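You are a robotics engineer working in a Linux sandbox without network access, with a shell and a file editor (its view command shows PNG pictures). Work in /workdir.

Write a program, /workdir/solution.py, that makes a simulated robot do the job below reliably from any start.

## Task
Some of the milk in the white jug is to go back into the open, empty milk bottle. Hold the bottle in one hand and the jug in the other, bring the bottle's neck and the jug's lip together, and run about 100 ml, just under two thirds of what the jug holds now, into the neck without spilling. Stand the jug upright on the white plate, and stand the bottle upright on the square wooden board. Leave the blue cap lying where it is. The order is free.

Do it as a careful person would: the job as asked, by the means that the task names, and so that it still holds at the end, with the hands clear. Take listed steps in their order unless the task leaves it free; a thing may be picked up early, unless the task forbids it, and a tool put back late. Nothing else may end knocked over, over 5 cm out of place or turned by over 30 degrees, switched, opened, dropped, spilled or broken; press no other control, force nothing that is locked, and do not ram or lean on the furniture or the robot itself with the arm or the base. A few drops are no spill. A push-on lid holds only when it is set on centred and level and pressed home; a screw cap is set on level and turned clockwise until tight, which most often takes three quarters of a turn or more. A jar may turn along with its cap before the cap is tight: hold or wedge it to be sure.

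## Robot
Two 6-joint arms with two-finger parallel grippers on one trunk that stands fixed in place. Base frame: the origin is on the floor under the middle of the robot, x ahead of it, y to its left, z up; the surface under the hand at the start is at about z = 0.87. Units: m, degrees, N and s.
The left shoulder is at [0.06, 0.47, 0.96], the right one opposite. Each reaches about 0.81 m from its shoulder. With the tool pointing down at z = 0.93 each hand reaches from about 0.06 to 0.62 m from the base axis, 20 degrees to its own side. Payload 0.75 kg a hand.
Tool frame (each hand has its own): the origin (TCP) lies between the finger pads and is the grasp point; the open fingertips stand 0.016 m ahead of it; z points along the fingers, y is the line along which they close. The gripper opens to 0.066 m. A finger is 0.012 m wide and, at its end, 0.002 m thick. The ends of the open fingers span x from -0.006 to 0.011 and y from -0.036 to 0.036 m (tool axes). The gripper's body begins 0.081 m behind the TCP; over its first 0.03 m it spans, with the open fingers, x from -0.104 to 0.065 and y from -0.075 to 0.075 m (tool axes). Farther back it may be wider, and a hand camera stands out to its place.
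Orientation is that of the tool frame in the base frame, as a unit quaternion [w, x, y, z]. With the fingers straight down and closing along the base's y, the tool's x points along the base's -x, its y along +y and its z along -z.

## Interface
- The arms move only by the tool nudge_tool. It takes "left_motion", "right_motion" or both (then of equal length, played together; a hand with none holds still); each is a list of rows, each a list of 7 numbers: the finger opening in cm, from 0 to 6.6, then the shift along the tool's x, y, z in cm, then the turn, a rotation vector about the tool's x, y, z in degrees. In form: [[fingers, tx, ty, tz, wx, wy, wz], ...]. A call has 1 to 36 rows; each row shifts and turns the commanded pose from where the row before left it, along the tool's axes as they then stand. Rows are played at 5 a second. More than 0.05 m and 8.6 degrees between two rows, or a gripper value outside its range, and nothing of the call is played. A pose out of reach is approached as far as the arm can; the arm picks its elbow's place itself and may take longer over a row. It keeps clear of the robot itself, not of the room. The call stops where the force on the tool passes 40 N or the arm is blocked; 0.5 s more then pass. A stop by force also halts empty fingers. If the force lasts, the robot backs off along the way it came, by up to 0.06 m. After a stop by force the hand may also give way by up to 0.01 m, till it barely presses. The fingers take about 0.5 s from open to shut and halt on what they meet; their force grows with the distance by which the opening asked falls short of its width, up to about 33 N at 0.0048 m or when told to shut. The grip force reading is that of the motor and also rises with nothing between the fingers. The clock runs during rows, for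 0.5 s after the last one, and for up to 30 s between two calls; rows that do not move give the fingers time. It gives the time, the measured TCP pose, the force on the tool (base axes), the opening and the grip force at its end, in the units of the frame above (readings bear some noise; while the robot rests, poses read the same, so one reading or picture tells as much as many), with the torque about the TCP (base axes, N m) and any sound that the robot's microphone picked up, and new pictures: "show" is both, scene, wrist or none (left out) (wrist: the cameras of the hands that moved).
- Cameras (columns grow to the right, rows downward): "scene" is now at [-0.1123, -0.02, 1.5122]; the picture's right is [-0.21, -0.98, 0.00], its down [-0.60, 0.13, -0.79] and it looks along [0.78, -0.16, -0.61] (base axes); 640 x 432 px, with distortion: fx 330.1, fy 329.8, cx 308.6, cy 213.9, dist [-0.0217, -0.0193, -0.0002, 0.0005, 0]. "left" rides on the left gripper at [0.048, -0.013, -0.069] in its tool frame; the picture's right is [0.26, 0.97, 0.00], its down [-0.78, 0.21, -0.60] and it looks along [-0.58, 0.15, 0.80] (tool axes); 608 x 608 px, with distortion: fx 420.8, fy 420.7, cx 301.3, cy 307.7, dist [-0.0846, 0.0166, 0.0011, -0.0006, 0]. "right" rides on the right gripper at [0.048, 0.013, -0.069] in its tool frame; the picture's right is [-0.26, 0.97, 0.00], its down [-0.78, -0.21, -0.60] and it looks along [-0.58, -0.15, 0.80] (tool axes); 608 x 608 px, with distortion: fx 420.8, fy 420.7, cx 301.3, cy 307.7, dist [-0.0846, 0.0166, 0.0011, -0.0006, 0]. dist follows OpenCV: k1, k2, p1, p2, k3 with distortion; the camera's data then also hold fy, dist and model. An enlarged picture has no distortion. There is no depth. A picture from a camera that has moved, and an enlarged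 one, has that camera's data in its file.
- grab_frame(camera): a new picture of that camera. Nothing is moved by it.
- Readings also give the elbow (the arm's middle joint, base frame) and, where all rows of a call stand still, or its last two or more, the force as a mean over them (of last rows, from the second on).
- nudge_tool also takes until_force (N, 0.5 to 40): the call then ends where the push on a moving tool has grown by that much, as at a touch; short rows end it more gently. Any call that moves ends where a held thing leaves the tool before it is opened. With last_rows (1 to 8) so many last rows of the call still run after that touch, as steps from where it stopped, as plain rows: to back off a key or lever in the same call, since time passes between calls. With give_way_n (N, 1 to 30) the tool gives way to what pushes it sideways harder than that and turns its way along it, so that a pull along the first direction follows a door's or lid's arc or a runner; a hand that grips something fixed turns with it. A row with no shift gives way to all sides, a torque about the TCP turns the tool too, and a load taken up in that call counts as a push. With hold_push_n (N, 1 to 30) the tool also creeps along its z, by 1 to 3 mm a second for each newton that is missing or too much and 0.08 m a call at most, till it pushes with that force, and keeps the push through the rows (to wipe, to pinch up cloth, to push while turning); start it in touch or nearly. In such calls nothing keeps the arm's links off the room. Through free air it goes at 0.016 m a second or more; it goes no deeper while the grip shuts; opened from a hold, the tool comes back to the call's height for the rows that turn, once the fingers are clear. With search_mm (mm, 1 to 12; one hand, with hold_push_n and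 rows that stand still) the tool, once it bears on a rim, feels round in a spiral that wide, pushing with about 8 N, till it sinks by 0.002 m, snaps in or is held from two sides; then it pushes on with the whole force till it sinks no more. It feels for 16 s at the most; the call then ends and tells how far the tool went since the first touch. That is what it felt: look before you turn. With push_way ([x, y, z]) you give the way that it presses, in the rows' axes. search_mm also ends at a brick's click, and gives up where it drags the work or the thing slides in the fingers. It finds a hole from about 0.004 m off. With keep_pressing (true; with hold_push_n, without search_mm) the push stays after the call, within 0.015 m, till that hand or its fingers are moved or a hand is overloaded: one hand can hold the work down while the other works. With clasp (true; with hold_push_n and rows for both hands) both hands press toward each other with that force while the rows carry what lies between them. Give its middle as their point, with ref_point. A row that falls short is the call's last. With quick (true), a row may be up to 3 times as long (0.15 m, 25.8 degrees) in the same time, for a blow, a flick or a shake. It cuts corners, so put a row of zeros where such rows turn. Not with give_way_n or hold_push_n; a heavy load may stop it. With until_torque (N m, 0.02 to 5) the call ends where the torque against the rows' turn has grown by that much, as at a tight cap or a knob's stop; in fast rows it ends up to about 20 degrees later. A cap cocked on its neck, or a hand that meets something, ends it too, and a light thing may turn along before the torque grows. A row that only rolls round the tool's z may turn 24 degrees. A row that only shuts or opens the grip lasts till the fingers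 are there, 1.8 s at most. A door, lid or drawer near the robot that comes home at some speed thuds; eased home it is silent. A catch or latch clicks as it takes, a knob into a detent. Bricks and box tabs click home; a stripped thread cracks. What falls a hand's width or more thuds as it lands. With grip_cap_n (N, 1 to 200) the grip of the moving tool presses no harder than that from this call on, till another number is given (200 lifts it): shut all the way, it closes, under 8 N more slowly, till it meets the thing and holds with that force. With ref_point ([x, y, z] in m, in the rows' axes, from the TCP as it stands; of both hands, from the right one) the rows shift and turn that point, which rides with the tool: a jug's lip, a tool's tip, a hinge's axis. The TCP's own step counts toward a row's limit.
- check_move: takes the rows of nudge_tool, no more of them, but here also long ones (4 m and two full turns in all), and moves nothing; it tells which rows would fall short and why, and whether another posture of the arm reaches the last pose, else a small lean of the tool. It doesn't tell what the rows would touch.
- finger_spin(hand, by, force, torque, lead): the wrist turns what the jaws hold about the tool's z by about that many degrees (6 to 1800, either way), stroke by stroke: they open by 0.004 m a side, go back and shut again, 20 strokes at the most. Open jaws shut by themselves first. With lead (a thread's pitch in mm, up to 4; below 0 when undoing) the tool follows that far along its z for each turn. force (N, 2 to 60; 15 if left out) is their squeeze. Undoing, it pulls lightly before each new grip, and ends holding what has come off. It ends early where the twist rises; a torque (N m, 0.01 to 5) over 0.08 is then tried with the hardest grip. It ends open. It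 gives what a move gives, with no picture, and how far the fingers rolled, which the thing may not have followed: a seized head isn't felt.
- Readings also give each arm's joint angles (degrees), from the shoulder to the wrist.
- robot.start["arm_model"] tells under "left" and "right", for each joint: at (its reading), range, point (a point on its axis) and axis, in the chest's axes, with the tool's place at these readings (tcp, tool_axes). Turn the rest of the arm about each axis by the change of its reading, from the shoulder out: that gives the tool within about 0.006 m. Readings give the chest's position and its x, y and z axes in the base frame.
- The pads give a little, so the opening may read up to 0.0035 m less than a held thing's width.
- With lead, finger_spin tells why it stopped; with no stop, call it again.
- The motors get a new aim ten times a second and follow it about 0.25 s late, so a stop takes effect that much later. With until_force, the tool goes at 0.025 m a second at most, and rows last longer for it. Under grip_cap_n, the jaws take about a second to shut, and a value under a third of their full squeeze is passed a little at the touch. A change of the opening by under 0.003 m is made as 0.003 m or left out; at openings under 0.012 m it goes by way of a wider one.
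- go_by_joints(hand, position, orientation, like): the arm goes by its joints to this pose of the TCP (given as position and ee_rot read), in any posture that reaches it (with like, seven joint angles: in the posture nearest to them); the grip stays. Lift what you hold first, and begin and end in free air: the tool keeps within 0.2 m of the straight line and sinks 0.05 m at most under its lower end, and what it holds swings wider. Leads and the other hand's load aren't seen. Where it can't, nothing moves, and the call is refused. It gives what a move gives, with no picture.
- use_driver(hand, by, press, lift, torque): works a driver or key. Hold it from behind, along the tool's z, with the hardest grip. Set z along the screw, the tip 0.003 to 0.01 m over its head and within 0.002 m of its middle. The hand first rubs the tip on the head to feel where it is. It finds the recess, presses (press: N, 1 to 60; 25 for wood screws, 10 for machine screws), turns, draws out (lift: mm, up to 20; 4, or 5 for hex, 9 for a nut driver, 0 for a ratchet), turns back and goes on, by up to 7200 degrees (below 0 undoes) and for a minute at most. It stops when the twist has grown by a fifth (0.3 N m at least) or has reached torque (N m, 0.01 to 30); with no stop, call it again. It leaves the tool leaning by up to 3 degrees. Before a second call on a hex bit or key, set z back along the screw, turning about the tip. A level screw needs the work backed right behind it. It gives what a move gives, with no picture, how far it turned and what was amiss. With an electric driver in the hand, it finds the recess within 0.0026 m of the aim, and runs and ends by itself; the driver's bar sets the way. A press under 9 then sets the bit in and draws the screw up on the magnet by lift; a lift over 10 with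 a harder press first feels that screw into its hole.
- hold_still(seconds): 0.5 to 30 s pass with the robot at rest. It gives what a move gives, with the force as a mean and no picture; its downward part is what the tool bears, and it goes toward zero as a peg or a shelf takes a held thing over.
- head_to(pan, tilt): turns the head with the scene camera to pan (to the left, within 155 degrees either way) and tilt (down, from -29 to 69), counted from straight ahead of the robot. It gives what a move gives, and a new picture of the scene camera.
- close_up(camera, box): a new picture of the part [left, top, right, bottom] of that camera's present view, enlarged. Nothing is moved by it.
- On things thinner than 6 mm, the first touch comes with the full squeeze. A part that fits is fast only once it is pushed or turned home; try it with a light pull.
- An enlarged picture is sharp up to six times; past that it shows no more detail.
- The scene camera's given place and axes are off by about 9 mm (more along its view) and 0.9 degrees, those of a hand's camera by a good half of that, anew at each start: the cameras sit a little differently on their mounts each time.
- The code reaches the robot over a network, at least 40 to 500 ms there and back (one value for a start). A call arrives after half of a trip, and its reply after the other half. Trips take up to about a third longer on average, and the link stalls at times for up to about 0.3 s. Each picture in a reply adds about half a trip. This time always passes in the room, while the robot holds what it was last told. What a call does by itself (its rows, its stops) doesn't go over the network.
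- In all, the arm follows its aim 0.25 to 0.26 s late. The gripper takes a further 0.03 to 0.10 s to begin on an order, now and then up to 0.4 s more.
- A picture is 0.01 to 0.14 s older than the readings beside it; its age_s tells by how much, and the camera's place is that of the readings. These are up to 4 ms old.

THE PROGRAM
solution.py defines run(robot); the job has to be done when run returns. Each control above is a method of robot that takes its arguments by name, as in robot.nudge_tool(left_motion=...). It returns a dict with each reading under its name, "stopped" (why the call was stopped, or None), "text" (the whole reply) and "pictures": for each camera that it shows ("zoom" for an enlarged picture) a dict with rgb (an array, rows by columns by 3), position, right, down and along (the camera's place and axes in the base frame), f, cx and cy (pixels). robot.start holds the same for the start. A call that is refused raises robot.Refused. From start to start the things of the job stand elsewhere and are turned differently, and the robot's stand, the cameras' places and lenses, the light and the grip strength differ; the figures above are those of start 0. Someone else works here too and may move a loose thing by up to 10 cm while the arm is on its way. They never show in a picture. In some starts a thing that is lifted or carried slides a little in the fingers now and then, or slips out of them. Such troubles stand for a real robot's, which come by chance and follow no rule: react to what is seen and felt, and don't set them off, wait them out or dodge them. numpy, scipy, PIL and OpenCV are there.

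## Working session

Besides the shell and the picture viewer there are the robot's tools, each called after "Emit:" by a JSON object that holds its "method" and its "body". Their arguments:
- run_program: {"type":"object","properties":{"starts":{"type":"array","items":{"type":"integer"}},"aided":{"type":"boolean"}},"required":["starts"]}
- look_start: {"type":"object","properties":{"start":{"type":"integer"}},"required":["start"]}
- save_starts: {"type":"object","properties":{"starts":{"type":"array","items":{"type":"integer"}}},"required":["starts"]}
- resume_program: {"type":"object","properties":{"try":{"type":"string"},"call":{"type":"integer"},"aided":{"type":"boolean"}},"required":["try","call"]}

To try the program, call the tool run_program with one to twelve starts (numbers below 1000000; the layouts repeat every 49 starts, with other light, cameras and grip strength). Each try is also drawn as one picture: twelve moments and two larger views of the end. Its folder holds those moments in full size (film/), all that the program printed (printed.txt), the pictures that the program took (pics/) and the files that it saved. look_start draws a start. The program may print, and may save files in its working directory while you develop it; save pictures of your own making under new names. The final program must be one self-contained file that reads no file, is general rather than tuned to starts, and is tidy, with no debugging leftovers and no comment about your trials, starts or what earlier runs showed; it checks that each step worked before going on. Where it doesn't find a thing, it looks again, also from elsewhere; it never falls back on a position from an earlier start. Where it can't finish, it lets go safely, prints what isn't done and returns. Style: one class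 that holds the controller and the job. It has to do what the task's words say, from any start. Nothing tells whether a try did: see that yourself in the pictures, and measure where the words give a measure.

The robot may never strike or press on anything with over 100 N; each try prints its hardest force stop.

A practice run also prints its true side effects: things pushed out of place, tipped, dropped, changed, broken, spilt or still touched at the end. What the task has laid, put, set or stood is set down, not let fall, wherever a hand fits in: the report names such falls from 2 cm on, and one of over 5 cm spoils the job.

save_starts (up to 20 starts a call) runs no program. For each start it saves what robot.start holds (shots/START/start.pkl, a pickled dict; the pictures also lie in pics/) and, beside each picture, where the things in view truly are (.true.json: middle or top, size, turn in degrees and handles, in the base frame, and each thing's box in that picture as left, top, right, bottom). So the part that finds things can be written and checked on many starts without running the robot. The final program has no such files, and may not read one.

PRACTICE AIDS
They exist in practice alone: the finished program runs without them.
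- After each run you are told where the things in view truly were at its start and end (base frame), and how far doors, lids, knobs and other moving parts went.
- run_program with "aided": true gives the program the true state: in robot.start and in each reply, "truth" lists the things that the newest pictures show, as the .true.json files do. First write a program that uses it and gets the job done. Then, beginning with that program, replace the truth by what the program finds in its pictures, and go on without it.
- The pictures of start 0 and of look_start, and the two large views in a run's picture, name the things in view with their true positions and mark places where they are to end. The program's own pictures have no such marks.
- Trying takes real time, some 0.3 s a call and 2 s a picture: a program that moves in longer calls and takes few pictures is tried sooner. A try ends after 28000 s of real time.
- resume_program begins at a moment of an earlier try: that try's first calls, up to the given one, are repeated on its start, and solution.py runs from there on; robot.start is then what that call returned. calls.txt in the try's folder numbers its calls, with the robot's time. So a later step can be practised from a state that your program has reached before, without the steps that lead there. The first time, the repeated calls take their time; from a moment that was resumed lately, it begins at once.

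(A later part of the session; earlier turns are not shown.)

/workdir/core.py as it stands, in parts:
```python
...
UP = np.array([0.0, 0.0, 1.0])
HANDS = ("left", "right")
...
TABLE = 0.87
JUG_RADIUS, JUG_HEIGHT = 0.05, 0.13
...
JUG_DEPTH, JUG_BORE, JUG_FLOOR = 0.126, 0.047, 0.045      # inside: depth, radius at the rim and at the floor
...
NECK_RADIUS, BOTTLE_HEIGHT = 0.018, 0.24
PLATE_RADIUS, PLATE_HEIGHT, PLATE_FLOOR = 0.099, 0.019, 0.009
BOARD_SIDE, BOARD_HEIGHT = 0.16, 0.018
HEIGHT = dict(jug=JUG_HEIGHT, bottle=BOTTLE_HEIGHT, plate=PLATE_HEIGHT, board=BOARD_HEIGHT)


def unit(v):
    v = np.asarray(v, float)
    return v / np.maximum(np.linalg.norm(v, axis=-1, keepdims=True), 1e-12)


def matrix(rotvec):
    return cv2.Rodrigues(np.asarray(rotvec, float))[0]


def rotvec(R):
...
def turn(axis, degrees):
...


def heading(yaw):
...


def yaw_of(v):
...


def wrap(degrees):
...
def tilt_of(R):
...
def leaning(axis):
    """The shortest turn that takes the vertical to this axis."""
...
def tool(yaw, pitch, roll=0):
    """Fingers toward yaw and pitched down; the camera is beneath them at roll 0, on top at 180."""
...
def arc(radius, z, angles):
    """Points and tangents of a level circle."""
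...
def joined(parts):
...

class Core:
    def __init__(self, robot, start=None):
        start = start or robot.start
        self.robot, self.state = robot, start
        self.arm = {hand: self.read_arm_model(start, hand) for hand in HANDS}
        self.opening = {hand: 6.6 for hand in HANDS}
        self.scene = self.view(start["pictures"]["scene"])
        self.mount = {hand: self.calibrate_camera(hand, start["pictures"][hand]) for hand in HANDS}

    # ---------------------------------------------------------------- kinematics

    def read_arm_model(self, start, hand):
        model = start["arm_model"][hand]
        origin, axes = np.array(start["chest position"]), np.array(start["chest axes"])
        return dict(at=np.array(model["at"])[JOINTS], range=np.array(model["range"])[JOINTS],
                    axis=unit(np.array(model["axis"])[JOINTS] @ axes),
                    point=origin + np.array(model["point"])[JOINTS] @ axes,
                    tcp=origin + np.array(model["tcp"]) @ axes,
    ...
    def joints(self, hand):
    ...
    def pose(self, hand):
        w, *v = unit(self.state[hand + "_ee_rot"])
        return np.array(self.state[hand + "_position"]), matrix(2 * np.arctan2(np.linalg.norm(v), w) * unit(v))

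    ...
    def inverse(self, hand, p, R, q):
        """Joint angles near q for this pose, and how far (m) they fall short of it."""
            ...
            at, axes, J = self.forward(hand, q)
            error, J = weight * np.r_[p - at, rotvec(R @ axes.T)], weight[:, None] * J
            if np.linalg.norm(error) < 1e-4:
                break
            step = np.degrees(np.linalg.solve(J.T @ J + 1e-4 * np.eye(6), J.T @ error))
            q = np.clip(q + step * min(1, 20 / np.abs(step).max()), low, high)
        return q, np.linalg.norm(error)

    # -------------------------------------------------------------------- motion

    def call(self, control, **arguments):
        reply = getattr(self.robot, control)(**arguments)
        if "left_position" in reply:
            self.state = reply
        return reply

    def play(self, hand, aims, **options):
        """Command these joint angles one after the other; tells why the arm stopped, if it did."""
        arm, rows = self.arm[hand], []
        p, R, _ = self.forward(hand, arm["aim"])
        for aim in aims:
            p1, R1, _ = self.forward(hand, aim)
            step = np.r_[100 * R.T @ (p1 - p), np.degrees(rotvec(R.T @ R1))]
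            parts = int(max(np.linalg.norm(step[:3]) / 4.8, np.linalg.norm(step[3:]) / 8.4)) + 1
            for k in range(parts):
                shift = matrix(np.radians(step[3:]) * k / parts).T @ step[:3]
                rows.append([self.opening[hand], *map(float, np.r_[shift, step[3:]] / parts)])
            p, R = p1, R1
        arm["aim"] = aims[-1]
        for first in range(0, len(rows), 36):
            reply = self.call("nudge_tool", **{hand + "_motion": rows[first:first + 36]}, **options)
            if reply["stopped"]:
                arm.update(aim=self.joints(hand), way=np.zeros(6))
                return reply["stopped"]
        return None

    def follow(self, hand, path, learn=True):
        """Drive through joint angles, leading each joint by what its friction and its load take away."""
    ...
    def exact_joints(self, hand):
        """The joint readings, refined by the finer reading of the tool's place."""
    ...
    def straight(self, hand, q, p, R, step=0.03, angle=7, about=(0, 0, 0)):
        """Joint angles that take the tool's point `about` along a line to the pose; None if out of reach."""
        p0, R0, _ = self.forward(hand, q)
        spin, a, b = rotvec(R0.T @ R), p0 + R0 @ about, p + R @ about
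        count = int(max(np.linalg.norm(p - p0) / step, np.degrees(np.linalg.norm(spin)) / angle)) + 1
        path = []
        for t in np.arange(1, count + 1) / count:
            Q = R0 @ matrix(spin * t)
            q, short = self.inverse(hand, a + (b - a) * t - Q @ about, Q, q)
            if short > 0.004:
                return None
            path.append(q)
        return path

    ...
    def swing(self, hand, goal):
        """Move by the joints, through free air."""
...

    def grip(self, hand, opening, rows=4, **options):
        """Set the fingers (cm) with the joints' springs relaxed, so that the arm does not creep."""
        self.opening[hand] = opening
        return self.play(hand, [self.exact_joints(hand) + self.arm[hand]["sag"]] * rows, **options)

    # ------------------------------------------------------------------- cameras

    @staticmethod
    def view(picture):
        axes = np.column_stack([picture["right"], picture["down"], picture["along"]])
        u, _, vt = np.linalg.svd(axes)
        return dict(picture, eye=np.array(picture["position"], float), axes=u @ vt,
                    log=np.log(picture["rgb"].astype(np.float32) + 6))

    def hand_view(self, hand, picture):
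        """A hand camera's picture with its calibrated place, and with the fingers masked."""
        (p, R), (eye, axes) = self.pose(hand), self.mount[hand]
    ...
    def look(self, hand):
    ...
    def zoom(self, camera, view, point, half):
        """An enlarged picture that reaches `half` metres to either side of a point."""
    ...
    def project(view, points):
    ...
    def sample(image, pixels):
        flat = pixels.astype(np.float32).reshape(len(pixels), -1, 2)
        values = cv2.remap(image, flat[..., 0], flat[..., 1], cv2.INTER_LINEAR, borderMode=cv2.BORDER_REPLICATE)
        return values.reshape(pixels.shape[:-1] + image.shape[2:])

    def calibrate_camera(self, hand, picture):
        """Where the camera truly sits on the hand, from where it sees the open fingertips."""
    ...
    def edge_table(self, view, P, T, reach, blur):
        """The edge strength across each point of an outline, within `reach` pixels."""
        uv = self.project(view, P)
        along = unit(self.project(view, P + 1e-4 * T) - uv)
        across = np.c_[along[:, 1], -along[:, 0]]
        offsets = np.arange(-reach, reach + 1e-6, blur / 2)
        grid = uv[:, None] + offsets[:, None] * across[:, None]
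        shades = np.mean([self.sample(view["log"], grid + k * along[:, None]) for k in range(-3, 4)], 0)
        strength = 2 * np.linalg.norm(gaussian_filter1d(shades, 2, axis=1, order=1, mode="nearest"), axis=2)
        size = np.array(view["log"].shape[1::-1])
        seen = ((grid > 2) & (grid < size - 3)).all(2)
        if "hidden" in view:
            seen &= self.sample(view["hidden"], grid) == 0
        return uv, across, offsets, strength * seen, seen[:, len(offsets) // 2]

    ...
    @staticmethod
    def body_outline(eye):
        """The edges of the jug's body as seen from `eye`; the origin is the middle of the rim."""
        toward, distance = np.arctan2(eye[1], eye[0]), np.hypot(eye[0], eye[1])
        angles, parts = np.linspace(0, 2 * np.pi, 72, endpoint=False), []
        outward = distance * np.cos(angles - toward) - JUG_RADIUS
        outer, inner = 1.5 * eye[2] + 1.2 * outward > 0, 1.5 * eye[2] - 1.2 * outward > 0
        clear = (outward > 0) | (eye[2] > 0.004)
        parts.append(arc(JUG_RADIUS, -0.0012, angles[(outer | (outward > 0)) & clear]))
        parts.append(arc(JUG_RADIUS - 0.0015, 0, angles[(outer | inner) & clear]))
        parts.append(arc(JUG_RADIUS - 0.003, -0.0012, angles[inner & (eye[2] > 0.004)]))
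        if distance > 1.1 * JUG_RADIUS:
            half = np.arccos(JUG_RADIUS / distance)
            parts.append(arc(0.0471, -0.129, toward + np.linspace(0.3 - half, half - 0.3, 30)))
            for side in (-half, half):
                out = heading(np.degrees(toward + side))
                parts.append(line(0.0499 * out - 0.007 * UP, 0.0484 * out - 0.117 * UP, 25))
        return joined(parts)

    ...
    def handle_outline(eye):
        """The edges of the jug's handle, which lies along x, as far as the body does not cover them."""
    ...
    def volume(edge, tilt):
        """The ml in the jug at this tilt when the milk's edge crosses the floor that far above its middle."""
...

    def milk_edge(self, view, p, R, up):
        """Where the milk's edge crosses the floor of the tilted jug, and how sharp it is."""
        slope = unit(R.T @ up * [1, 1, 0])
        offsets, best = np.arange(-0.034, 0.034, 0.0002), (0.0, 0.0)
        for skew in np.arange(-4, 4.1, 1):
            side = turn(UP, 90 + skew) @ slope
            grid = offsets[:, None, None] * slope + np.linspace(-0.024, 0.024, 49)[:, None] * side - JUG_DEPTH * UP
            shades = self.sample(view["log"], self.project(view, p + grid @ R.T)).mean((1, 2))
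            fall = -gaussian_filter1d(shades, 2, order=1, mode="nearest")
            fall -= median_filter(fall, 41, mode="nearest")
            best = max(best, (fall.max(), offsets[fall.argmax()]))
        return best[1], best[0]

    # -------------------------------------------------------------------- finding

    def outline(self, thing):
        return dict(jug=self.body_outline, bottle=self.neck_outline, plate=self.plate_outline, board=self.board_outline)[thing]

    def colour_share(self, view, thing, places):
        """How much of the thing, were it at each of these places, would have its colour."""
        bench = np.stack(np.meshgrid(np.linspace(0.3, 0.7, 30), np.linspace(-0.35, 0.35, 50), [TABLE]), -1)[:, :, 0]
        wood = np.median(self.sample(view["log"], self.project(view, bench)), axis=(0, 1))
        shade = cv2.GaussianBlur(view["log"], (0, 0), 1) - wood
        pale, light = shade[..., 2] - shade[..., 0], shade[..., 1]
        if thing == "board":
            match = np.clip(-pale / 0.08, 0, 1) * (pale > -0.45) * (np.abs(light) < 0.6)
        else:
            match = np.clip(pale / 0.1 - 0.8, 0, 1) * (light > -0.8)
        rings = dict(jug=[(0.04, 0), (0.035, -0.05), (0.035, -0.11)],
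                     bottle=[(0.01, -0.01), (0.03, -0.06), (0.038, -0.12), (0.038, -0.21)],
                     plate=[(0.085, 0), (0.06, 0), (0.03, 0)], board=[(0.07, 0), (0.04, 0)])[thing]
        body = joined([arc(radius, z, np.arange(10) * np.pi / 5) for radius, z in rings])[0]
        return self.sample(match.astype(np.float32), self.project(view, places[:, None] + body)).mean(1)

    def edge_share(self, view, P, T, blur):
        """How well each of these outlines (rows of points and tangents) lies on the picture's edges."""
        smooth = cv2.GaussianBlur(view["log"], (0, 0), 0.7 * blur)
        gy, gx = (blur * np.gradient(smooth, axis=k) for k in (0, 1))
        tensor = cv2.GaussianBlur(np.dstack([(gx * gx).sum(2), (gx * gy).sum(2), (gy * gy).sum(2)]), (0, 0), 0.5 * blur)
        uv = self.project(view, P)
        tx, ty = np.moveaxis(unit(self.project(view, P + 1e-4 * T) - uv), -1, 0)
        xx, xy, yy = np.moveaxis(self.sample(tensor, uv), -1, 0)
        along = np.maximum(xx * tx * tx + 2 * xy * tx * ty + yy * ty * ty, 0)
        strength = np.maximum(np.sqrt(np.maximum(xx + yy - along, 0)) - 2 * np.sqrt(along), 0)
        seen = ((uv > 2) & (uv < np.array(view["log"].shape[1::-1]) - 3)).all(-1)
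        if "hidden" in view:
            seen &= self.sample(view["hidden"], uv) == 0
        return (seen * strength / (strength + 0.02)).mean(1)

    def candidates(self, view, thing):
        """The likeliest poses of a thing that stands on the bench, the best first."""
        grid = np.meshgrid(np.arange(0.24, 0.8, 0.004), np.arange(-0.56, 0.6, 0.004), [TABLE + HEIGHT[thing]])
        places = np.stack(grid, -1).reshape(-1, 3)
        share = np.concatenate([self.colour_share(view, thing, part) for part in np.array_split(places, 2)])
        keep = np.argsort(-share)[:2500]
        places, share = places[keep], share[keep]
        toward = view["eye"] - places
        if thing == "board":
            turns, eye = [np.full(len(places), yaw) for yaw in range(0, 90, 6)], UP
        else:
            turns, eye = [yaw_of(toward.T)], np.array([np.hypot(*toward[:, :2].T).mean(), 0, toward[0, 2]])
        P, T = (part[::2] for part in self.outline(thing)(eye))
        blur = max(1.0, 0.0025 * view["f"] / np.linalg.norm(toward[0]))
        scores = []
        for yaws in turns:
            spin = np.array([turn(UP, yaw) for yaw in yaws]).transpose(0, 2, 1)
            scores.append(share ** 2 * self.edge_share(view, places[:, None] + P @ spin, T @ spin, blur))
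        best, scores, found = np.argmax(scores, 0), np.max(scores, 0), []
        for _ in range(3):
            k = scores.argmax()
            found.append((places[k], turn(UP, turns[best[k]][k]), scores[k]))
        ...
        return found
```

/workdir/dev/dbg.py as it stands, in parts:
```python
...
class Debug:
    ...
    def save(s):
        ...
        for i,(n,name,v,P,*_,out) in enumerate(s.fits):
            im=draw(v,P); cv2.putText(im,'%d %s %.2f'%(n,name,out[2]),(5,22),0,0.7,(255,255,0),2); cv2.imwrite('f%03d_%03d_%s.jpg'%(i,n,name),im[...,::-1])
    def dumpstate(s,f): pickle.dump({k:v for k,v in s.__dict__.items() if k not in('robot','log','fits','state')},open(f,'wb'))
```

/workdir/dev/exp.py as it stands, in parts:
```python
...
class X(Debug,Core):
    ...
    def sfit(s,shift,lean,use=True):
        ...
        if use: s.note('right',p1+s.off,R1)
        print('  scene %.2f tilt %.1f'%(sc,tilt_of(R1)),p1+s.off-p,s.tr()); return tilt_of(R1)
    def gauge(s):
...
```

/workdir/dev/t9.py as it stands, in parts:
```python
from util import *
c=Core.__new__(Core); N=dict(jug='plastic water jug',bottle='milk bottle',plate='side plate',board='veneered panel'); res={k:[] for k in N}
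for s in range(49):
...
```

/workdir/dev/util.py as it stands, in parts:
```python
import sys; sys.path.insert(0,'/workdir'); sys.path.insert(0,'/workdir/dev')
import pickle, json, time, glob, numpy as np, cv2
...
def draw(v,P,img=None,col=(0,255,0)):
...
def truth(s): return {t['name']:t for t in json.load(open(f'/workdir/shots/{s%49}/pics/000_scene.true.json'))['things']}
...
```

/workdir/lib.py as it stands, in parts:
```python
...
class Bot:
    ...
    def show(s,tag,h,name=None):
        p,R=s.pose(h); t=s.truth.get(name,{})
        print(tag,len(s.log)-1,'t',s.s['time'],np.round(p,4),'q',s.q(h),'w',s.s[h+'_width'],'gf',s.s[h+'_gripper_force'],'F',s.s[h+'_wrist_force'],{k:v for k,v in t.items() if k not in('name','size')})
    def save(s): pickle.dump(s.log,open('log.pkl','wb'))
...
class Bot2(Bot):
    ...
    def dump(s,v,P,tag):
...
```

```bash
cd /workdir
python - <<'E'
s=open('core.py').read()
head=s[:s.index("class Core:")]
body=s[s.index("    # ---------------------------------------------------------------- kinematics"):s.index("    # -------------------------------------------------------------------- finding")]
head='"""Pours 100 ml from the jug into the milk bottle, then stands the bottle on the board and the jug on the plate."""\n'+head
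head=head.replace('''HEIGHT = dict(jug=JUG_HEIGHT, bottle=BOTTLE_HEIGHT, plate=PLATE_HEIGHT, board=BOARD_HEIGHT)
''','''HEIGHT = dict(jug=JUG_HEIGHT, bottle=BOTTLE_HEIGHT, plate=PLATE_HEIGHT, board=BOARD_HEIGHT)
HAND_FOR = dict(jug="right", plate="right", bottle="left", board="left")
FOUND = 0.42                           # the least score at which an outline counts as seen

AMOUNT = 100.0                         # ml
LIP = np.array([-0.0485, 0, 0])        # in the jug's frame, opposite the handle
LOOP = np.array([0.08, 0, -0.05])      # where the fingers close on the handle
HANDLE_YAW = -57                       # the handle's best direction, counted from the right arm's line
POUR_PLACE = np.array([0.39, -0.10, 1.14])                # of the bottle's mouth, with the jug facing the head
POUR_YAW = 172
JUG_WAITS = np.array([0.42, -0.33, 1.06])
''')
job='''class MilkPourer:
    def __init__(self, robot):
        start = robot.start
        self.robot, self.state = robot, start
        self.arm = {hand: self.read_arm_model(start, hand) for hand in HANDS}
        self.opening = {hand: 6.6 for hand in HANDS}
        self.mount = {hand: self.calibrate_camera(hand, start["pictures"][hand]) for hand in HANDS}
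        self.head, self.scene = None, None                  # the head camera's correction and its newest view
        self.hold, self.origin = {}, {}                     # for each hand: its thing's pose in it, and where that stood
        self.left_offset = np.zeros(3)                      # from the head camera's measure to the left arm's
        self.skew = np.eye(3)                               # from the left hand's axes as read to the true ones
        self.full = None
        self.to_do = ["pour the milk", "stand the bottle on the board", "stand the jug on the plate"]

    # -------------------------------------------------------------------- the job

    def run(self):
        steps = dict(zip(self.to_do, (self.pour, self.stand_bottle, self.stand_jug)))
        for _ in range(9):
            try:
                self.recover()
                while self.to_do:
                    steps[self.to_do[0]]()
                    del self.to_do[0]
                print("The job is done.")
                return
            except (RuntimeError, self.robot.Refused) as trouble:
                print("Trouble:", trouble)
        self.give_up()

    def recover(self):
        """Bring a held jug upright and aside, and the empty hands out of the way."""
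        for hand in list(self.hold):
            if not self.gripping(hand):
                del self.hold[hand]
        if "right" in self.hold:
            self.jug_aside()
        for hand in HANDS:
            if hand not in self.hold:
                self.withdraw(hand)

    def give_up(self):
        for hand in HANDS:
            try:
                if hand == "left" and "right" in self.hold:
                    self.jug_aside()
                if hand in self.hold:
                    p, R = self.origin[hand]
                    self.carry(hand, p + 0.03 * UP, R)
                    self.carry(hand, p, R, step=0.008)
                self.withdraw(hand)
            except (RuntimeError, self.robot.Refused) as trouble:
                print("Trouble:", trouble)
        print("Not done:", "; ".join(self.to_do))

    def gripping(self, hand):
        low, high = dict(left=(0.028, 0.043), right=(0.006, 0.016))[hand]
        return low < self.state[hand + "_width"] < high

    def held(self, hand):
        (p, R), (at, axes) = self.pose(hand), self.hold[hand]
        return p + R @ at, R @ axes

    def note(self, hand, p, R):
        """Keep this as the present pose of the thing in the hand."""
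        at, axes = self.pose(hand)
        self.hold[hand] = axes.T @ (p - at), axes.T @ R

    def hand_for(self, hand, p, R):
        at, axes = self.hold[hand]
        return p - R @ axes.T @ at, R @ axes.T

    def carry(self, hand, p, R, step=0.02, angle=5, **more):
        self.go(hand, *self.hand_for(hand, p, R), step=step, angle=angle, **more)
        if not self.gripping(hand):
            raise RuntimeError("the %s hand has lost its hold" % hand)

    def withdraw(self, hand):
        """Open the hand, draw it back and up, and bring it home."""
        home = self.arm[hand]["at"]
        self.hold.pop(hand, None)
        if np.abs(self.joints(hand) - home).max() < 4:
            return
        if self.opening[hand] < 3:
            self.grip(hand, 6.6 if hand == "left" else 3.2, grip_cap_n=200)
        p, R = self.pose(hand)
        for back, up, step in ((0.055, 0, 0.012), (0.065, max(1.17 - p[2], 0.03), 0.03)):
            path = self.straight(hand, self.exact_joints(hand), p - back * R[:, 2] + up * UP, R, step)
            if path and self.pose(hand)[0][2] < 1.17:
                self.follow(hand, path)
        self.opening[hand] = 6.6
        self.swing(hand, home)

    # -------------------------------------------------------------------- the jug

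    def take_jug(self):
        """Turn the jug till its handle suits the right arm, then put a finger through the loop and grip."""
        for _ in range(4):
            p, R = self.find("jug")
            if abs(wrap(yaw_of(R[:, 0]) - self.azimuth("right", p) - HANDLE_YAW)) < 21 and self.range("right", p) < 0.56:
                break
            self.turn_jug(p, R)
        else:
            raise RuntimeError("the jug's handle will not come round")
        G = tool(90, 22)
        first = LOOP - 0.12 * G[:, 2] + [-0.05, 0, 0.055]
        self.swing(hand="right", goal=self.posture("right", p + R @ first + 0.04 * UP, R @ G, [0, 0, 125, 80, 70, -120]))
        self.go("right", p + R @ first, R @ G)
        p, R = self.sight_jug(self.look("right"), p, R, 45, 0.01, 3, self.pose("right")[0], 100)
        self.go("right", p + R @ (LOOP - 0.06 * G[:, 2] + [-0.012, 0, 0]), R @ G)
        p, R = self.sight("right", self.jug_outline, p, R, 0.005, 2, 1.5, 60)
        self.opening["right"] = 3.0
        for back, within in ((0.035, 0.003), (-0.002, 0.002)):
            self.go("right", p + R @ (LOOP - 0.003 * G[:, 0] - back * G[:, 2]), R @ G, within, step=0.011)
        self.grip("right", 0, 5)
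        if not self.gripping("right"):
            raise RuntimeError("the fingers have missed the jug's handle")
        p, R = self.sight("right", self.jug_outline, p, R, 0.004, 1.5, 2, 60, least=0.3)
        at, upright = self.pose("right")[0], leaning(R[:, 2]).T
        self.origin["right"] = at + upright @ (p - at), upright @ R
        self.note("right", *self.origin["right"])

    def turn_jug(self, p, R):
        """Pinch the jug's rim from above, and set the jug down within good reach with its handle turned."""
        azimuth, far = self.azimuth("right", p), self.range("right", p) > 0.49
        shift = self.free_place(p) - p
        side = next(azimuth + a for a in (-90, -130, -55) if abs(wrap(azimuth + a - yaw_of(R[:, 0]))) > 33)
        G = R.T @ tool(side + 90, 62 if far else 90)
        pinch = R.T @ heading(side) * (JUG_BORE + 0.0012) - 0.012 * UP
        first = p + R @ (0.5 * pinch - 0.095 * G[:, 2])
        self.swing("right", self.posture("right", first, R @ G, [azimuth, 20, 70, 0, 90, azimuth - side - 90]))
        p, seen = self.sight_jug(self.look("right"), p, R, 40, 0.01, 3, self.pose("right")[0], 100)
        spin = wrap(yaw_of(R.T @ seen[:, 0]))
        R = seen @ turn(UP, -spin)
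        if abs(wrap(yaw_of(pinch) - spin)) < 22:
            raise RuntimeError("the jug's handle is in the fingers' way")
        self.opening["right"] = 4.0
        self.go("right", p + R @ (pinch - 0.045 * G[:, 2]), R @ G, 0.003, step=0.02)
        p, R = self.sight("right", self.body_outline, p, R, 0.004, 1.5, 0, 60, least=0.35)
        self.go("right", p + R @ pinch, R @ G, 0.002, step=0.012)
        self.grip("right", 0, 5)
        if not 0.001 < self.state["right_width"] < 0.008:
            raise RuntimeError("the fingers have missed the jug's rim")
        at, axes = self.pose("right")
        middle = axes.T @ (p - at)
        wanted = wrap(self.azimuth("right", p + shift) + HANDLE_YAW - yaw_of(seen[:, 0]))
        for by in wanted * np.linspace(1, 0, 13):
            turned = turn(UP, by) @ axes
            end = p + shift - turned @ middle
            poses = [(at + 0.025 * UP, axes), (at + shift + 0.025 * UP, axes), (end + 0.025 * UP, turned), (end - 0.001 * UP, turned)]
            if self.reaches("right", poses + [(end - 0.055 * turned[:, 2], turned)], self.joints("right"), middle):
                break
        try:
            for pose, step in zip(poses, (0.01, 0.015, 0.015, 0.007)):
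                self.go("right", *pose, step=step, angle=6, about=middle)
        except RuntimeError:
            if self.state["right_width"] > 0.001:
                p, R = self.pose("right")
                self.go("right", np.r_[p[:2], at[2]], R, step=0.007)
            raise
        self.go("right", *poses[-1], 0.002)
        self.withdraw("right")

    def free_place(self, jug):
        """The place nearest to the jug where the right hand can turn it clear of the bottle, plate and cap."""
        bottle = self.held("left")[0] if "left" in self.hold else self.find("bottle")[0]
        view = self.scene
        plate = self.candidates(view, "plate")[0][0]
        bench = self.bench(TABLE + 0.01, 0.01)
        shade = self.sample(self.shade(view), self.project(view, bench))
        blue = bench[shade[:, 2] - shade[:, 0] > 0.9]
        places = np.vstack([jug, self.bench(jug[2], 0.01)])
        cost = np.linalg.norm(places - jug, axis=1)
        for things, room in (([bottle], 0.23), ([plate], 0.17), (blue, 0.07)):
            gaps = np.linalg.norm((places[:, None] - np.reshape(things, (-1, 3)))[..., :2], axis=2)
            cost += 5 * np.maximum(room - gaps.min(1, initial=1), 0)
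        cost += 5 * np.maximum(self.range("right", places) - 0.46, 0) + 5 * np.maximum(min(0.34, jug[0]) - places[:, 0], 0)
        return places[cost.argmin()]

    def watch_jug(self, shift=0.006, lean=2, outline=None):
        """Find the held jug with the head camera; gives the picture and the jug's pose in it."""
        p, R = self.held("right")
        p = p - self.left_offset
        view = self.zoom("scene", self.scene, p - (0.02 + 0.04 * R[2, 2]) * R[:, 2], 0.12 + 0.03 * R[2, 2])
        for wider in (1, 3):
            at, axes, score = self.fit(view, outline or self.jug_outline, p, R, wider * shift, wider * lean, 2 * wider,
                                       pivot=p + R @ LOOP, reach=50 * wider ** 0.7, tries=4 * wider, good=0.52)
            if score > FOUND:
                return view, at, axes
        raise RuntimeError("the held jug is not to be seen")

    def track_jug(self, shift=0.006, lean=2):
        _, p, R = self.watch_jug(shift, lean)
        self.note("right", p + self.left_offset, R)

    def jug_aside(self):
        """Bring the held jug upright to where it waits, to the right of the bottle."""
        p, R = self.held("right")
        waiting = JUG_WAITS, turn(UP, POUR_YAW + 170)
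        if tilt_of(R) > 25:
            self.bring_lip(-0.02, 0.035, min(tilt_of(R), 52), step=0.006, angle=2)
            self.bring_lip(-0.06, 0.06, 28, side=0.08, step=0.015, angle=3)
            self.carry("right", JUG_WAITS + [0.06, 0.03, 0.08], waiting[1], angle=3)
        elif p[2] < JUG_WAITS[2] - 0.01:
            self.carry("right", np.r_[p[:2], JUG_WAITS[2]], R, step=0.012)
        self.carry("right", *waiting, step=0.015)
        self.track_jug(0.012, 3)

    def stand_jug(self):
        if "right" not in self.hold:
            self.take_jug()
            self.jug_aside()
        plate, _ = self.find("plate")
        for _ in range(2):
            goal = plate + self.left_offset + (PLATE_FLOOR - PLATE_HEIGHT + JUG_HEIGHT) * UP
            turns = [turn(UP, self.azimuth("right", goal) + yaw) for yaw in (-55, -65, -75, -85, -95)]
            R = next((R for R in turns if self.reaches("right", [self.hand_for("right", goal + h * UP + ahead * unit(goal), R)
                                                                 for h, ahead in ((0.04, 0), (0, 0.012))], self.joints("right"))), turns[-1])
            self.carry("right", goal + 0.035 * UP, R)
            self.track_jug(0.008, 2)
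            before, (plate, _) = plate, self.find("plate", plate)
            if np.linalg.norm(plate - before) < 0.01:
                break
        else:
            raise RuntimeError("the plate does not stay where it is")
        self.carry("right", goal + 0.015 * UP, R, step=0.01, within=0.003)
        self.track_jug(0.003, 1)
        self.carry("right", goal - 0.001 * UP, R, step=0.005, within=0.002)
        self.withdraw("right")
        self.check_stands("jug", "plate", plate, PLATE_FLOOR)

    def check_stands(self, thing, base, near, height):
        middle, _ = self.find(base, near)
        p, R = self.find(thing, np.r_[middle[:2], TABLE + height + HEIGHT[thing]])
        print("The %s stands %.0f mm from the middle of the %s." % (thing, 1000 * np.hypot(*(p - middle)[:2]), base))
        if np.hypot(*(p - middle)[:2]) > 0.035:
            raise RuntimeError("the %s does not stand on the %s" % (thing, base))

    # ----------------------------------------------------------------- the bottle

    def take_bottle(self):
        """Grip the bottle by its neck, from the side and with the camera on top."""
        seen, _ = self.find("bottle")
        azimuth = self.azimuth("left", seen)
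        for yaw, pitch in ((20, 15), (45, 15), (8, 12), (0, 4)):
            G = tool(azimuth + yaw, pitch, 180)
            first = seen + 0.08 * UP - 0.11 * G[:, 2]
            q, short = self.inverse("left", first, G, [-azimuth, 0, 110, -60, 30, -110])
            if short < 0.002 and self.reaches("left", [(seen - back * G[:, 2], G) for back in (0.07, -0.002)], q):
                break
        self.swing("left", q)
        p, R = self.sight("left", self.neck_outline, seen, np.eye(3), 0.012, 3, 0, 100, least=0.5)
        R = np.eye(3)
        for back, shift, lean, reach in ((0.07, 0.006, 3, 80), (0.035, 0.003, 1.5, 40)):
            self.go("left", p - 0.008 * UP - back * R @ G[:, 2], R @ G, 0.004)
            p, R = self.sight("left", self.neck_outline, p, R, shift, lean, 0, reach, least=0.45)
            R = leaning(R[:, 2])
        self.go("left", p - 0.008 * R[:, 2] - R @ G @ [0.003, 0, 0.006], R @ G, 0.002, step=0.012)
        self.grip("left", 0, 6, grip_cap_n=15)
        if not self.gripping("left"):
            raise RuntimeError("the fingers have missed the bottle's neck")
        p, _ = self.sight("left", self.neck_outline, p, R, 0.003, 1.5, 0, 40, least=0.35)
        at, axes = self.pose("left")
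        skew = axes.T @ R.T @ axes
        self.mount["left"] = skew @ self.mount["left"][0], skew @ self.mount["left"][1]
        p = at + R.T @ (p - at)
        self.origin["left"] = p, np.eye(3)
        self.note("left", p, np.eye(3))
        self.left_offset = p - seen

    def track_neck(self, view):
        p, R = self.held("left")
        for shift, lean, reach, tries in ((0.001, 1, 15, 1), (0.004, 3, 70, 6)):
            at, axes, score = self.fit(view, self.neck_outline, p, R, shift, lean, reach=reach, tries=tries, good=0.5)
            if score > FOUND:
                self.note("left", at, axes)
                return

    def bottle_to(self, p, yaws, **pace):
        """Carry the upright bottle's mouth there, with the hand turned from its arm's line by the first yaw that reaches."""
        axes = self.hold["left"][1].T
        for yaw in yaws:
            R = turn(UP, self.azimuth("left", p) + yaw - yaw_of(axes[:, 2]))
            at, G = self.hand_for("left", p, R)
            if self.reaches("left", [(at, G), (at - 0.06 * G[:, 2], G)], self.joints("left")):
                break
        self.carry("left", p, R, **pace)

    def lift_bottle(self):
        p, R = self.held("left")
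        if p[2] < POUR_PLACE[2] - 0.01:
            self.carry("left", np.r_[p[:2], POUR_PLACE[2]] - 0.015 * heading(self.azimuth("left", p)), R, step=0.01)

    def stand_bottle(self):
        if "left" not in self.hold:
            self.take_bottle()
        self.lift_bottle()
        board, _ = self.find("board")
        for _ in range(2):
            goal = board + self.left_offset + BOTTLE_HEIGHT * UP
            p, R = self.held("left")
            self.carry("left", np.r_[p[:2], goal[2] + 0.018], R)
            self.bottle_to(goal + 0.018 * UP, (20, 40, 60, 0))
            before, (board, _) = board, self.find("board", board)
            if np.linalg.norm(board - before) < 0.01:
                break
        else:
            raise RuntimeError("the board does not stay where it is")
        self.track_neck(self.look("left"))
        self.carry("left", goal - 0.001 * UP, self.held("left")[1], step=0.005, within=0.002)
        self.withdraw("left")
        self.check_stands("bottle", "board", board, BOARD_HEIGHT)

    # ------------------------------------------------------------------- pouring

    def pour(self):
        if "right" not in self.hold:
            self.take_jug()
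        if "left" not in self.hold:
            self.take_bottle()
        self.jug_aside()
        self.lift_bottle()
        self.bottle_to(POUR_PLACE, (20, 10), within=0.004)
        self.grip("left", 0, 1)
        self.track_neck(self.look("left"))
        self.carry("right", JUG_WAITS + [0.06, 0.03, 0.08], turn(UP, POUR_YAW + 180))
        self.bring_lip(-0.06, 0.06, 28, side=0.08, step=0.02, angle=3)
        self.bring_lip(-0.04, 0.045, 43, step=0.015, angle=2)
        self.track_jug(0.008, 3)
        left = self.gauge()
        self.full = self.full or left
        extra = 0.0
        for _ in range(3):
            if self.full - left > AMOUNT - 9:
                break
            rest = max(self.full - AMOUNT, 0)
            self.run_out(self.brim_tilt(left + 15), self.brim_tilt(rest) + extra)
            left = self.gauge()
            extra += self.brim_tilt(rest) - self.brim_tilt(left)
        print("Poured %.0f of %.0f ml." % (self.full - left, self.full))
        if self.full - left < AMOUNT - 15:
            raise RuntimeError("too little milk has run out")
        self.jug_aside()

    def bring_lip(self, ahead, above, tilt, side=0.0, **pace):
        """Tilt the jug about its lip while that goes to a place counted from the middle of the bottle's mouth."""
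        R = turn(heading(POUR_YAW + 90), tilt) @ turn(UP, POUR_YAW + 180)
        lip = self.held("left")[0] + ahead * heading(POUR_YAW) + side * heading(POUR_YAW + 90) + above * UP
        at, axes = self.hold["right"]
        self.carry("right", lip - R @ LIP, R, about=at + axes @ LIP, **pace)

    def lip_over_neck(self, tilt, spare=0.0, **pace):
        """The lip just past the mouth's middle, as low as the jug's wall allows over the neck's edge."""
        self.bring_lip(0.0015, 0.006 + spare + (NECK_RADIUS + 0.002) / np.tan(np.radians(tilt)), tilt, **pace)

    @staticmethod
    def lowest(p, R):
        return p + unit(R[:, 2] * R[2, 2] - UP) * -LIP[0]

    def track_lip(self, widths):
        """Find the neck and the lip with the left hand's camera, searching ever wider; tells whether the lip was seen."""
        view = self.look("left")
        if not self.gripping("left"):
            raise RuntimeError("the left hand has lost its hold")
        self.track_neck(view)
        p, R = self.held("right")
        lip = self.lowest(p, R)
        for shift in widths:
            at, axes, score = self.fit(view, self.jug_outline, p, R, shift, 1 + 200 * shift, pivot=lip,
                                       reach=10 + 14000 * shift, tries=int(1 + 1500 * shift), good=0.5)
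            if score > FOUND:
                self.note("right", p + self.lowest(at, axes) - lip, R)
                return True
        return False

    def track_tilt(self):
        """Take the jug's tilt from the head camera, and leave its lip where the left hand's camera saw it."""
        lip = self.lowest(*self.held("right"))
        _, p, R = self.watch_jug(0.004, 1)
        self.note("right", p + lip - self.lowest(p, R), R)

    def run_out(self, first, last):
        """Tilt the jug over the neck, degree by degree, and bring it back when the milk has stopped running."""
        for short, spare, widths in ((8, 0.006, (0.005,)), (5, 0.002, (0.003, 0.006)), (2, 0, (0.002, 0.005))):
            self.lip_over_neck(first - short, spare, step=0.005, angle=1.5)
            seen = self.track_lip(widths)
        if not seen:
            raise RuntimeError("the jug's lip is not to be seen")
        tilts = np.linspace(first - 1, last, int(np.ceil(last - first)) + 2)
        for k, tilt in enumerate(tilts):
            if (len(tilts) - k) % 4 == 2:
                self.track_tilt()
            self.lip_over_neck(tilt, angle=0.5)
            if not self.track_lip((0.001, 0.004)):
                self.track_tilt()
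        self.call("hold_still", seconds=3)
        self.lip_over_neck(last - 4, 0.001, angle=2)
        self.call("hold_still", seconds=1)
        self.lip_over_neck(60, 0.008, step=0.005, angle=2)

    def gauge(self):
        """The ml in the jug, from where the milk's edge crosses its floor while it faces the head."""
        readings = []
        for tilt in (55, 53, 56, 54):
            self.bring_lip(-0.015, 0.032, tilt, step=0.008, angle=1.5)
            self.call("hold_still", seconds=0.6)
            view, p, R = self.watch_jug(0.004, 1.5, self.tilted_outline)
            self.note("right", p + self.left_offset, R)
            edge, sharpness = self.milk_edge(view, p, R)
            if sharpness > 0.012:
                readings.append(self.volume(edge, tilt_of(R)))
            if len(readings) > 1 and abs(readings[-1] - readings[-2]) < 8:
                return np.mean(readings[-2:])
        raise RuntimeError("the milk's edge is not to be seen")

    def brim_tilt(self, volume):
        """The tilt at which the jug just keeps this much; the milk stands a little over the lip."""
        tilts = np.arange(89.0, 45, -0.5)
        edges = JUG_DEPTH / np.tan(np.radians(tilts)) - JUG_BORE + 0.0013 / np.sin(np.radians(tilts))
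        return np.interp(volume, [self.volume(edge, tilt) for edge, tilt in zip(edges, tilts)], tilts)

'''
i=body.index("    @staticmethod\n    def volume"); gauge=body[i:]; body=body[:i]
gauge=gauge.replace("def milk_edge(self, view, p, R, up):","def milk_edge(self, view, p, R):").replace("unit(R.T @ up * [1, 1, 0])","unit(R[2] * [1, 1, 0])")
find='''    # -------------------------------------------------------------------- finding

    def find(self, thing, near=None):
        """The pose of a thing that stands on the bench: where it is expected, else anywhere, else from other viewpoints."""
        hand = HAND_FOR[thing]
        for camera, pan in (("scene", 0), ("scene", 14), ("scene", -14), (hand, 0)):
            view = self.look_around(pan)
            if camera != "scene":
                if hand in self.hold:
                    break
                view = self.survey(hand)
            for p, R in self.candidates(view, thing, near):
                low, half = dict(jug=(0.06, 0.14), bottle=(0.01, 0.1), plate=(0, 0.15), board=(0.01, 0.17))[thing]
                close = self.zoom(camera, view, p - low * UP, half)
                rough = self.head is None or camera != "scene"
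                p, R, score = self.fit(close, self.outline(thing), p, R, 0.02 if rough else 0.005, 1 if rough or thing == "jug" else 0.5,
                                       4 * (thing == "board"), reach=40, tries=3, good=0.55)
                if score < dict(jug=FOUND, bottle=0.5, plate=FOUND, board=0.33)[thing]:
                    continue
                if thing == "jug":
                    R = R @ turn(UP, yaw_of(R.T @ (p - view["eye"])))
                    p, R = self.sight_jug(close, p, R, 180, 0.003, 0.5, p, 10)
                    if self.head is None and camera == "scene":
                        p, R = self.level_head(p, R)
                self.look_around(0, again=False)
                return p, turn(UP, yaw_of(R[:, 0]))
        raise RuntimeError("the %s is not to be seen" % thing)

    def look_around(self, pan, again=True):
        """A picture from the head camera, turned to the bench."""
        if np.abs(np.subtract(self.state["head pan, tilt"], (pan, 41))).max() > 1.5:
            reply = self.call("head_to", pan=pan, tilt=41)
        elif again:
            reply = self.call("grab_frame", camera="scene")
        else:
            return self.scene
        view = self.view(reply["pictures"]["scene"])
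        shift, axes = self.head or (np.zeros(3), np.eye(3))
        self.scene = dict(view, eye=view["eye"] + view["axes"] @ shift, axes=view["axes"] @ axes)
        return self.scene

    def survey(self, hand):
        """A picture of the bench from a raised hand."""
        side = 1 if hand == "left" else -1
        self.swing(hand, self.posture(hand, np.array([0.3, 0.24 * side, 1.18]), tool(-45 * side, 100), self.arm[hand]["at"]))
        return self.look(hand)

    def level_head(self, p, R):
        """Correct the head camera so that the jug, seen at this pose, stands upright on the bench."""
        eye, axes, upright = self.scene["eye"], self.scene["axes"], leaning(R[:, 2]).T
        ray = upright @ (p - eye)
        shift = ray * (TABLE + JUG_HEIGHT - eye[2] - ray[2]) / ray[2]
        self.head = axes.T @ shift, axes.T @ upright @ axes
        self.scene.update(eye=eye + shift, axes=upright @ axes)
        return eye + shift + ray, upright @ R

    def sight(self, hand, outline, p, R, shift, lean, spin, reach, least=FOUND - 0.03):
        """A thing's pose as the hand's camera sees it."""
        p, R, score = self.fit(self.look(hand), outline, p, R, shift, lean, spin, self.pose(hand)[0], reach, 8, least + 0.08)
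        if score < least:
            raise RuntimeError("the %s hand's camera does not see what it expects" % hand)
        return p, R

    def sight_jug(self, view, p, R, span, shift, lean, pivot, reach):
        """The jug's pose, its handle being sought within `span` degrees; one that does not show is behind the jug."""
        p, R, score = self.fit(view, self.body_outline, p, R, shift, lean, 0, pivot, reach, 8, 0.48)
        if score < FOUND - 0.03:
            raise RuntimeError("the jug is not where it is expected")
        yaws, merits = np.arange(-span, span + 1, 2), []
        tensor = self.edge_tensor(view, p)
        for yaw in yaws:
            Q = R @ turn(UP, yaw)
            P, T = self.handle_outline(Q.T @ (view["eye"] - p))
            merit, seen = self.edge_merit(view, tensor, p + P @ Q.T, T @ Q.T) if len(P) else (np.zeros(0), False)
            merits.append(((merit - 0.35) * seen).sum() - abs(yaw) / 200)
        R = R @ turn(UP, yaws[np.argmax(merits)])
        return self.fit(view, self.jug_outline, p, R, 0.002, 1, 1.5, reach=12)[:2]

    def outline(self, thing):
        return dict(jug=self.body_outline, bottle=self.neck_outline, plate=self.plate_outline, board=self.board_outline)[thing]

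    @staticmethod
    def bench(z, pitch):
        return np.stack(np.meshgrid(np.arange(0.26, 0.8, pitch), np.arange(-0.52, 0.58, pitch), [z]), -1).reshape(-1, 3)

    def in_sight(self, view, pixels):
        seen = ((pixels > 2) & (pixels < np.array(view["log"].shape[1::-1]) - 3)).all(-1)
        return seen & (self.sample(view["hidden"], pixels) == 0) if "hidden" in view else seen

    def shade(self, view):
        """The picture's colours, as logarithms, against those of the bench's wood."""
        bench = self.bench(TABLE, 0.015)
        pixels = self.project(view, bench[(np.abs(bench - [0.5, 0, TABLE]) < [0.2, 0.35, 1]).all(1)])
        wood = np.median(self.sample(view["log"], pixels)[self.in_sight(view, pixels)], axis=0)
        return cv2.GaussianBlur(view["log"], (0, 0), 1) - wood

    def colour_share(self, view, thing, places):
        """How much of the thing, were it at each of these places, would have its colour."""
        shade = self.shade(view)
        pale, light = shade[..., 2] - shade[..., 0], shade[..., 1]
        if thing == "board":
            match = np.clip(-pale / 0.08, 0, 1) * (pale > -0.45) * (np.abs(light) < 0.6)
        else:
            match = np.clip(pale / 0.1 - 0.8, 0, 1) * (light > -0.8)
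        rings = dict(jug=[(0.04, 0), (0.035, -0.05), (0.035, -0.11)],
                     bottle=[(0.01, -0.01), (0.03, -0.06), (0.038, -0.12), (0.038, -0.21)],
                     plate=[(0.085, 0), (0.06, 0), (0.03, 0)], board=[(0.07, 0), (0.04, 0)])[thing]
        body = joined([arc(radius, z, np.arange(10) * np.pi / 5) for radius, z in rings])[0]
        pixels = self.project(view, places[:, None] + body)
        return (self.sample(match.astype(np.float32), pixels) * self.in_sight(view, pixels)).mean(1)

    @staticmethod
    def edge_tensor(view, near):
        """The products of the picture's gradients, at a blur that suits things near this point."""
        blur = max(1.0, 0.0016 * view["f"] / np.linalg.norm(near - view["eye"]))
        smooth = cv2.GaussianBlur(view["log"], (0, 0), 0.7 * blur)
        gy, gx = (blur * np.gradient(smooth, axis=k) for k in (0, 1))
        return cv2.GaussianBlur(np.dstack([(gx * gx).sum(2), (gx * gy).sum(2), (gy * gy).sum(2)]), (0, 0), 0.5 * blur)

    def edge_merit(self, view, tensor, P, T):
        """How well each point of an outline lies on an edge that runs its way, and whether it can be seen."""
        uv = self.project(view, P)
        tx, ty = np.moveaxis(unit(self.project(view, P + 1e-4 * T) - uv), -1, 0)
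        xx, xy, yy = np.moveaxis(self.sample(tensor, uv), -1, 0)
        along = np.maximum(xx * tx * tx + 2 * xy * tx * ty + yy * ty * ty, 0)
        strength = np.maximum(np.sqrt(np.maximum(xx + yy - along, 0)) - 2 * np.sqrt(along), 0)
        seen = self.in_sight(view, uv)
        return seen * strength / (strength + 0.02), seen

    def candidates(self, view, thing, near=None):
        """The likeliest poses of a standing thing: the best one close to `near`, then the best three on the bench."""
        found = []
        if near is not None:
            around = np.stack(np.meshgrid(*[np.arange(-0.024, 0.025, 0.003)] * 2, [0]), -1).reshape(-1, 3)
            found += self.best_poses(view, thing, near + around, np.ones(len(around)), 1)
        places = self.bench(TABLE + HEIGHT[thing], 0.004)
        share = self.colour_share(view, thing, places)
        keep = np.argsort(-share)[:2500]
        return found + self.best_poses(view, thing, places[keep], share[keep] ** 2, 3)

    def best_poses(self, view, thing, places, weights, count):
        toward = view["eye"] - places
        if thing == "board":
            turns, eye = np.arange(0, 90, 5)[:, None] + np.zeros(len(places)), UP
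        else:
            turns, eye = yaw_of(toward.T)[None], np.array([np.hypot(*toward[:, :2].T).mean(), 0, toward[0, 2]])
        P, T = (part[::2] for part in self.outline(thing)(eye))
        tensor, scores, found = self.edge_tensor(view, places[0]), [], []
        for yaws in turns:
            spin = np.array([turn(UP, -yaw) for yaw in yaws])
            scores.append(weights * self.edge_merit(view, tensor, places[:, None] + P @ spin, T @ spin)[0].mean(1))
        best, scores = np.argmax(scores, 0), np.max(scores, 0)
        for _ in range(count):
            k = scores.argmax()
            found.append((places[k], turn(UP, turns[best[k], k])))
            scores[np.linalg.norm(places - places[k], axis=1) < 0.025] = 0
        return found

'''
body=body.replace('''    # -------------------------------------------------------------------- motion
''','''    def posture(self, hand, p, R, near):
        q, short = self.inverse(hand, p, R, near)
        if short > 0.004:
            raise RuntimeError("the %s hand cannot reach %s" % (hand, np.round(p, 2)))
        return q

    def reaches(self, hand, poses, q, about=(0, 0, 0)):
        for p, R in poses:
            path = self.straight(hand, q, p, R, 0.06, 15, about)
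            if path is None:
                return False
            q = path[-1]
        return True

    def azimuth(self, hand, p):
        return yaw_of(p - self.arm[hand]["point"][0])

    def range(self, hand, p):
        return np.linalg.norm((p - self.arm[hand]["point"][0])[..., :2], axis=-1)

    # -------------------------------------------------------------------- motion
''')
body=body.replace('''        flat = pixels.astype(np.float32).reshape(len(pixels), -1, 2)
        values = cv2.remap(image, flat[..., 0], flat[..., 1], cv2.INTER_LINEAR, borderMode=cv2.BORDER_REPLICATE)
        return values.reshape(pixels.shape[:-1] + image.shape[2:])''','''        flat = pixels.astype(np.float32).reshape(-1, 2)
        block = np.resize(flat, (len(flat) // 1024 + 1, 1024, 2))
        values = cv2.remap(image, block, None, cv2.INTER_LINEAR, borderMode=cv2.BORDER_REPLICATE)
        return values.reshape(-1, *image.shape[2:])[:len(flat)].reshape(pixels.shape[:-1] + image.shape[2:])''')
body=body.replace('''        size = np.array(view["log"].shape[1::-1])
        seen = ((grid > 2) & (grid < size - 3)).all(2)
        if "hidden" in view:
            seen &= self.sample(view["hidden"], grid) == 0
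''','''        seen = self.in_sight(view, grid)
''')
job=job.replace("self.candidates(view, \"plate\")[0][0]","self.candidates(view, \"plate\")[0][0]")
open('job.py','w').write(head+job+gauge.rstrip()+"\n\n"+find+body.rstrip()+"\n\n\ndef run(robot):\n    MilkPourer(robot).run()\n")
E
cat > dev/run.py <<'E'
import sys; sys.path.insert(0,'/workdir'); sys.path.insert(0,'/workdir/dev')
from util import draw
import pickle, numpy as np, cv2, traceback
import job; from job import *
np.set_printoptions(precision=4,suppress=True,linewidth=200)
NAMES=dict(jug='plastic water jug',bottle='milk bottle',plate='side plate',board='veneered panel')
class D(MilkPourer):
    "debug: trace.txt gets everything, stdout only what the job prints"
    quiet=True; dry=False
    def __init__(s,robot):
        s.n=0; s.truth={}; s.f=open('trace.txt','w'); s.k=0; s.see(robot.start); s.views=[]
        super().__init__(robot); s.quiet=False
    def t(s,*a): print('%3d %5.1f'%(s.n,s.state['time']),*a,file=s.f,flush=True)
    def see(s,r):
        for t in r.get('truth',[]) or []: s.truth[t['name']]=t
    def tr(s,k):
        t=s.truth.get(NAMES[k]); return '' if t is None else 'T %s %s %s'%(t['centre'],t['yaw'],t['tilt'])
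    def call(s,c,**k):
        r=super().call(c,**k); s.n+=1; s.see(r)
        for l in r.get('text','').split('\n'):
            if 'out of reach' in l or 'sound' in l or 'clear of' in l: s.t('   !',l[:200]); print('   !',s.n,l[:120])
        if r.get('stopped'): s.t('   ! STOP',r['stopped']); print('   ! STOP',s.n,r['stopped'][:150])
        if c=='nudge_tool':
            h='left' if 'left_motion' in k else 'right'; s.t('    mv',h[0],len(k[h+'_motion']),r[h+'_position'],np.round(s.joints(h)).astype(int),'w',r[h+'_width'],'F',r[h+'_wrist_force'])
        return r
    def fit(s,v,o,p,R,*a,**k):
        out=super().fit(v,o,p,R,*a,**k)
        if not s.quiet:
            name=o.__name__.replace('_outline',''); P=out[0]+o(out[1].T@(v['eye']-out[0]))[0]@out[1].T; who=sys._getframe(1).f_code.co_name
            im=draw(v,P); cv2.putText(im,'%d %s %.2f'%(s.n,name,out[2]),(5,22),0,0.7,(255,255,0),2); cv2.imwrite('f%03d_%03d_%s.jpg'%(s.k,s.n,name),im[...,::-1],[1,80])
            s.views.append((s.k,s.n,name,who,{k:x for k,x in v.items() if k not in('log','rgb','hidden')},p,R,a,k,out,s.state['left_width'],s.state['right_width']))
            s.t('  fit%d'%s.k,who,name,'%.2f'%out[2],out[0],'d',np.round(1000*(out[0]-p),1),'tilt %.1f yaw %.0f'%(tilt_of(out[1]),yaw_of(out[1][:,0])),s.tr(dict(neck='bottle',body='jug',tilted='jug').get(name,name))); s.k+=1
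        return out
    def milk_edge(s,v,p,R):
        e=super().milk_edge(v,p,R); s.t('  edge %.1f sharp %.3f V %.1f'%(1000*e[0],e[1],s.volume(e[0],tilt_of(R)))); return e
    def track_lip(s,w):
        r=super().track_lip(w); s.t('  lip',r,np.round(1000*turn(UP,-POUR_YAW)@(s.lowest(*s.held('right'))-s.held('left')[0]),1),'tilt %.1f'%tilt_of(s.held('right')[1])); return r
    def run_out(s,a,b):
        s.t('run_out',a,b)
        if s.dry:
            for short,spare,widths in ((8,0.006,(0.005,)),(5,0.002,(0.003,0.006))):
                s.lip_over_neck(a-short,spare,step=0.005,angle=1.5); s.track_lip(widths)
            s.lip_over_neck(60,0.008,step=0.005,angle=2); print('full %.0f'%s.full); s.full+=100; return
        return super().run_out(a,b)
for name in 'recover withdraw take_jug turn_jug jug_aside stand_jug take_bottle stand_bottle pour gauge find give_up'.split():
    def wrapf(name):
        def f(s,*a):
            s.t(name,*[x for x in a if isinstance(x,str)])
            try: return getattr(MilkPourer,name)(s,*a)
            except RuntimeError as e: s.t('  EXC',name,e); raise
        return f
    setattr(D,name,wrapf(name))
def go(robot,dry=False):
    D.dry=dry; d=D(robot)
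    try: d.run()
    finally: pickle.dump(d.views,open('views.pkl','wb'))
E
cat > solution.py <<'E'
import sys; sys.path.insert(0,'/workdir/dev')
from run import go
def run(robot): go(robot,dry=True)
E
python -c "import job"; wc job.py
```

```text
 1078  6834 55993 job.py
```

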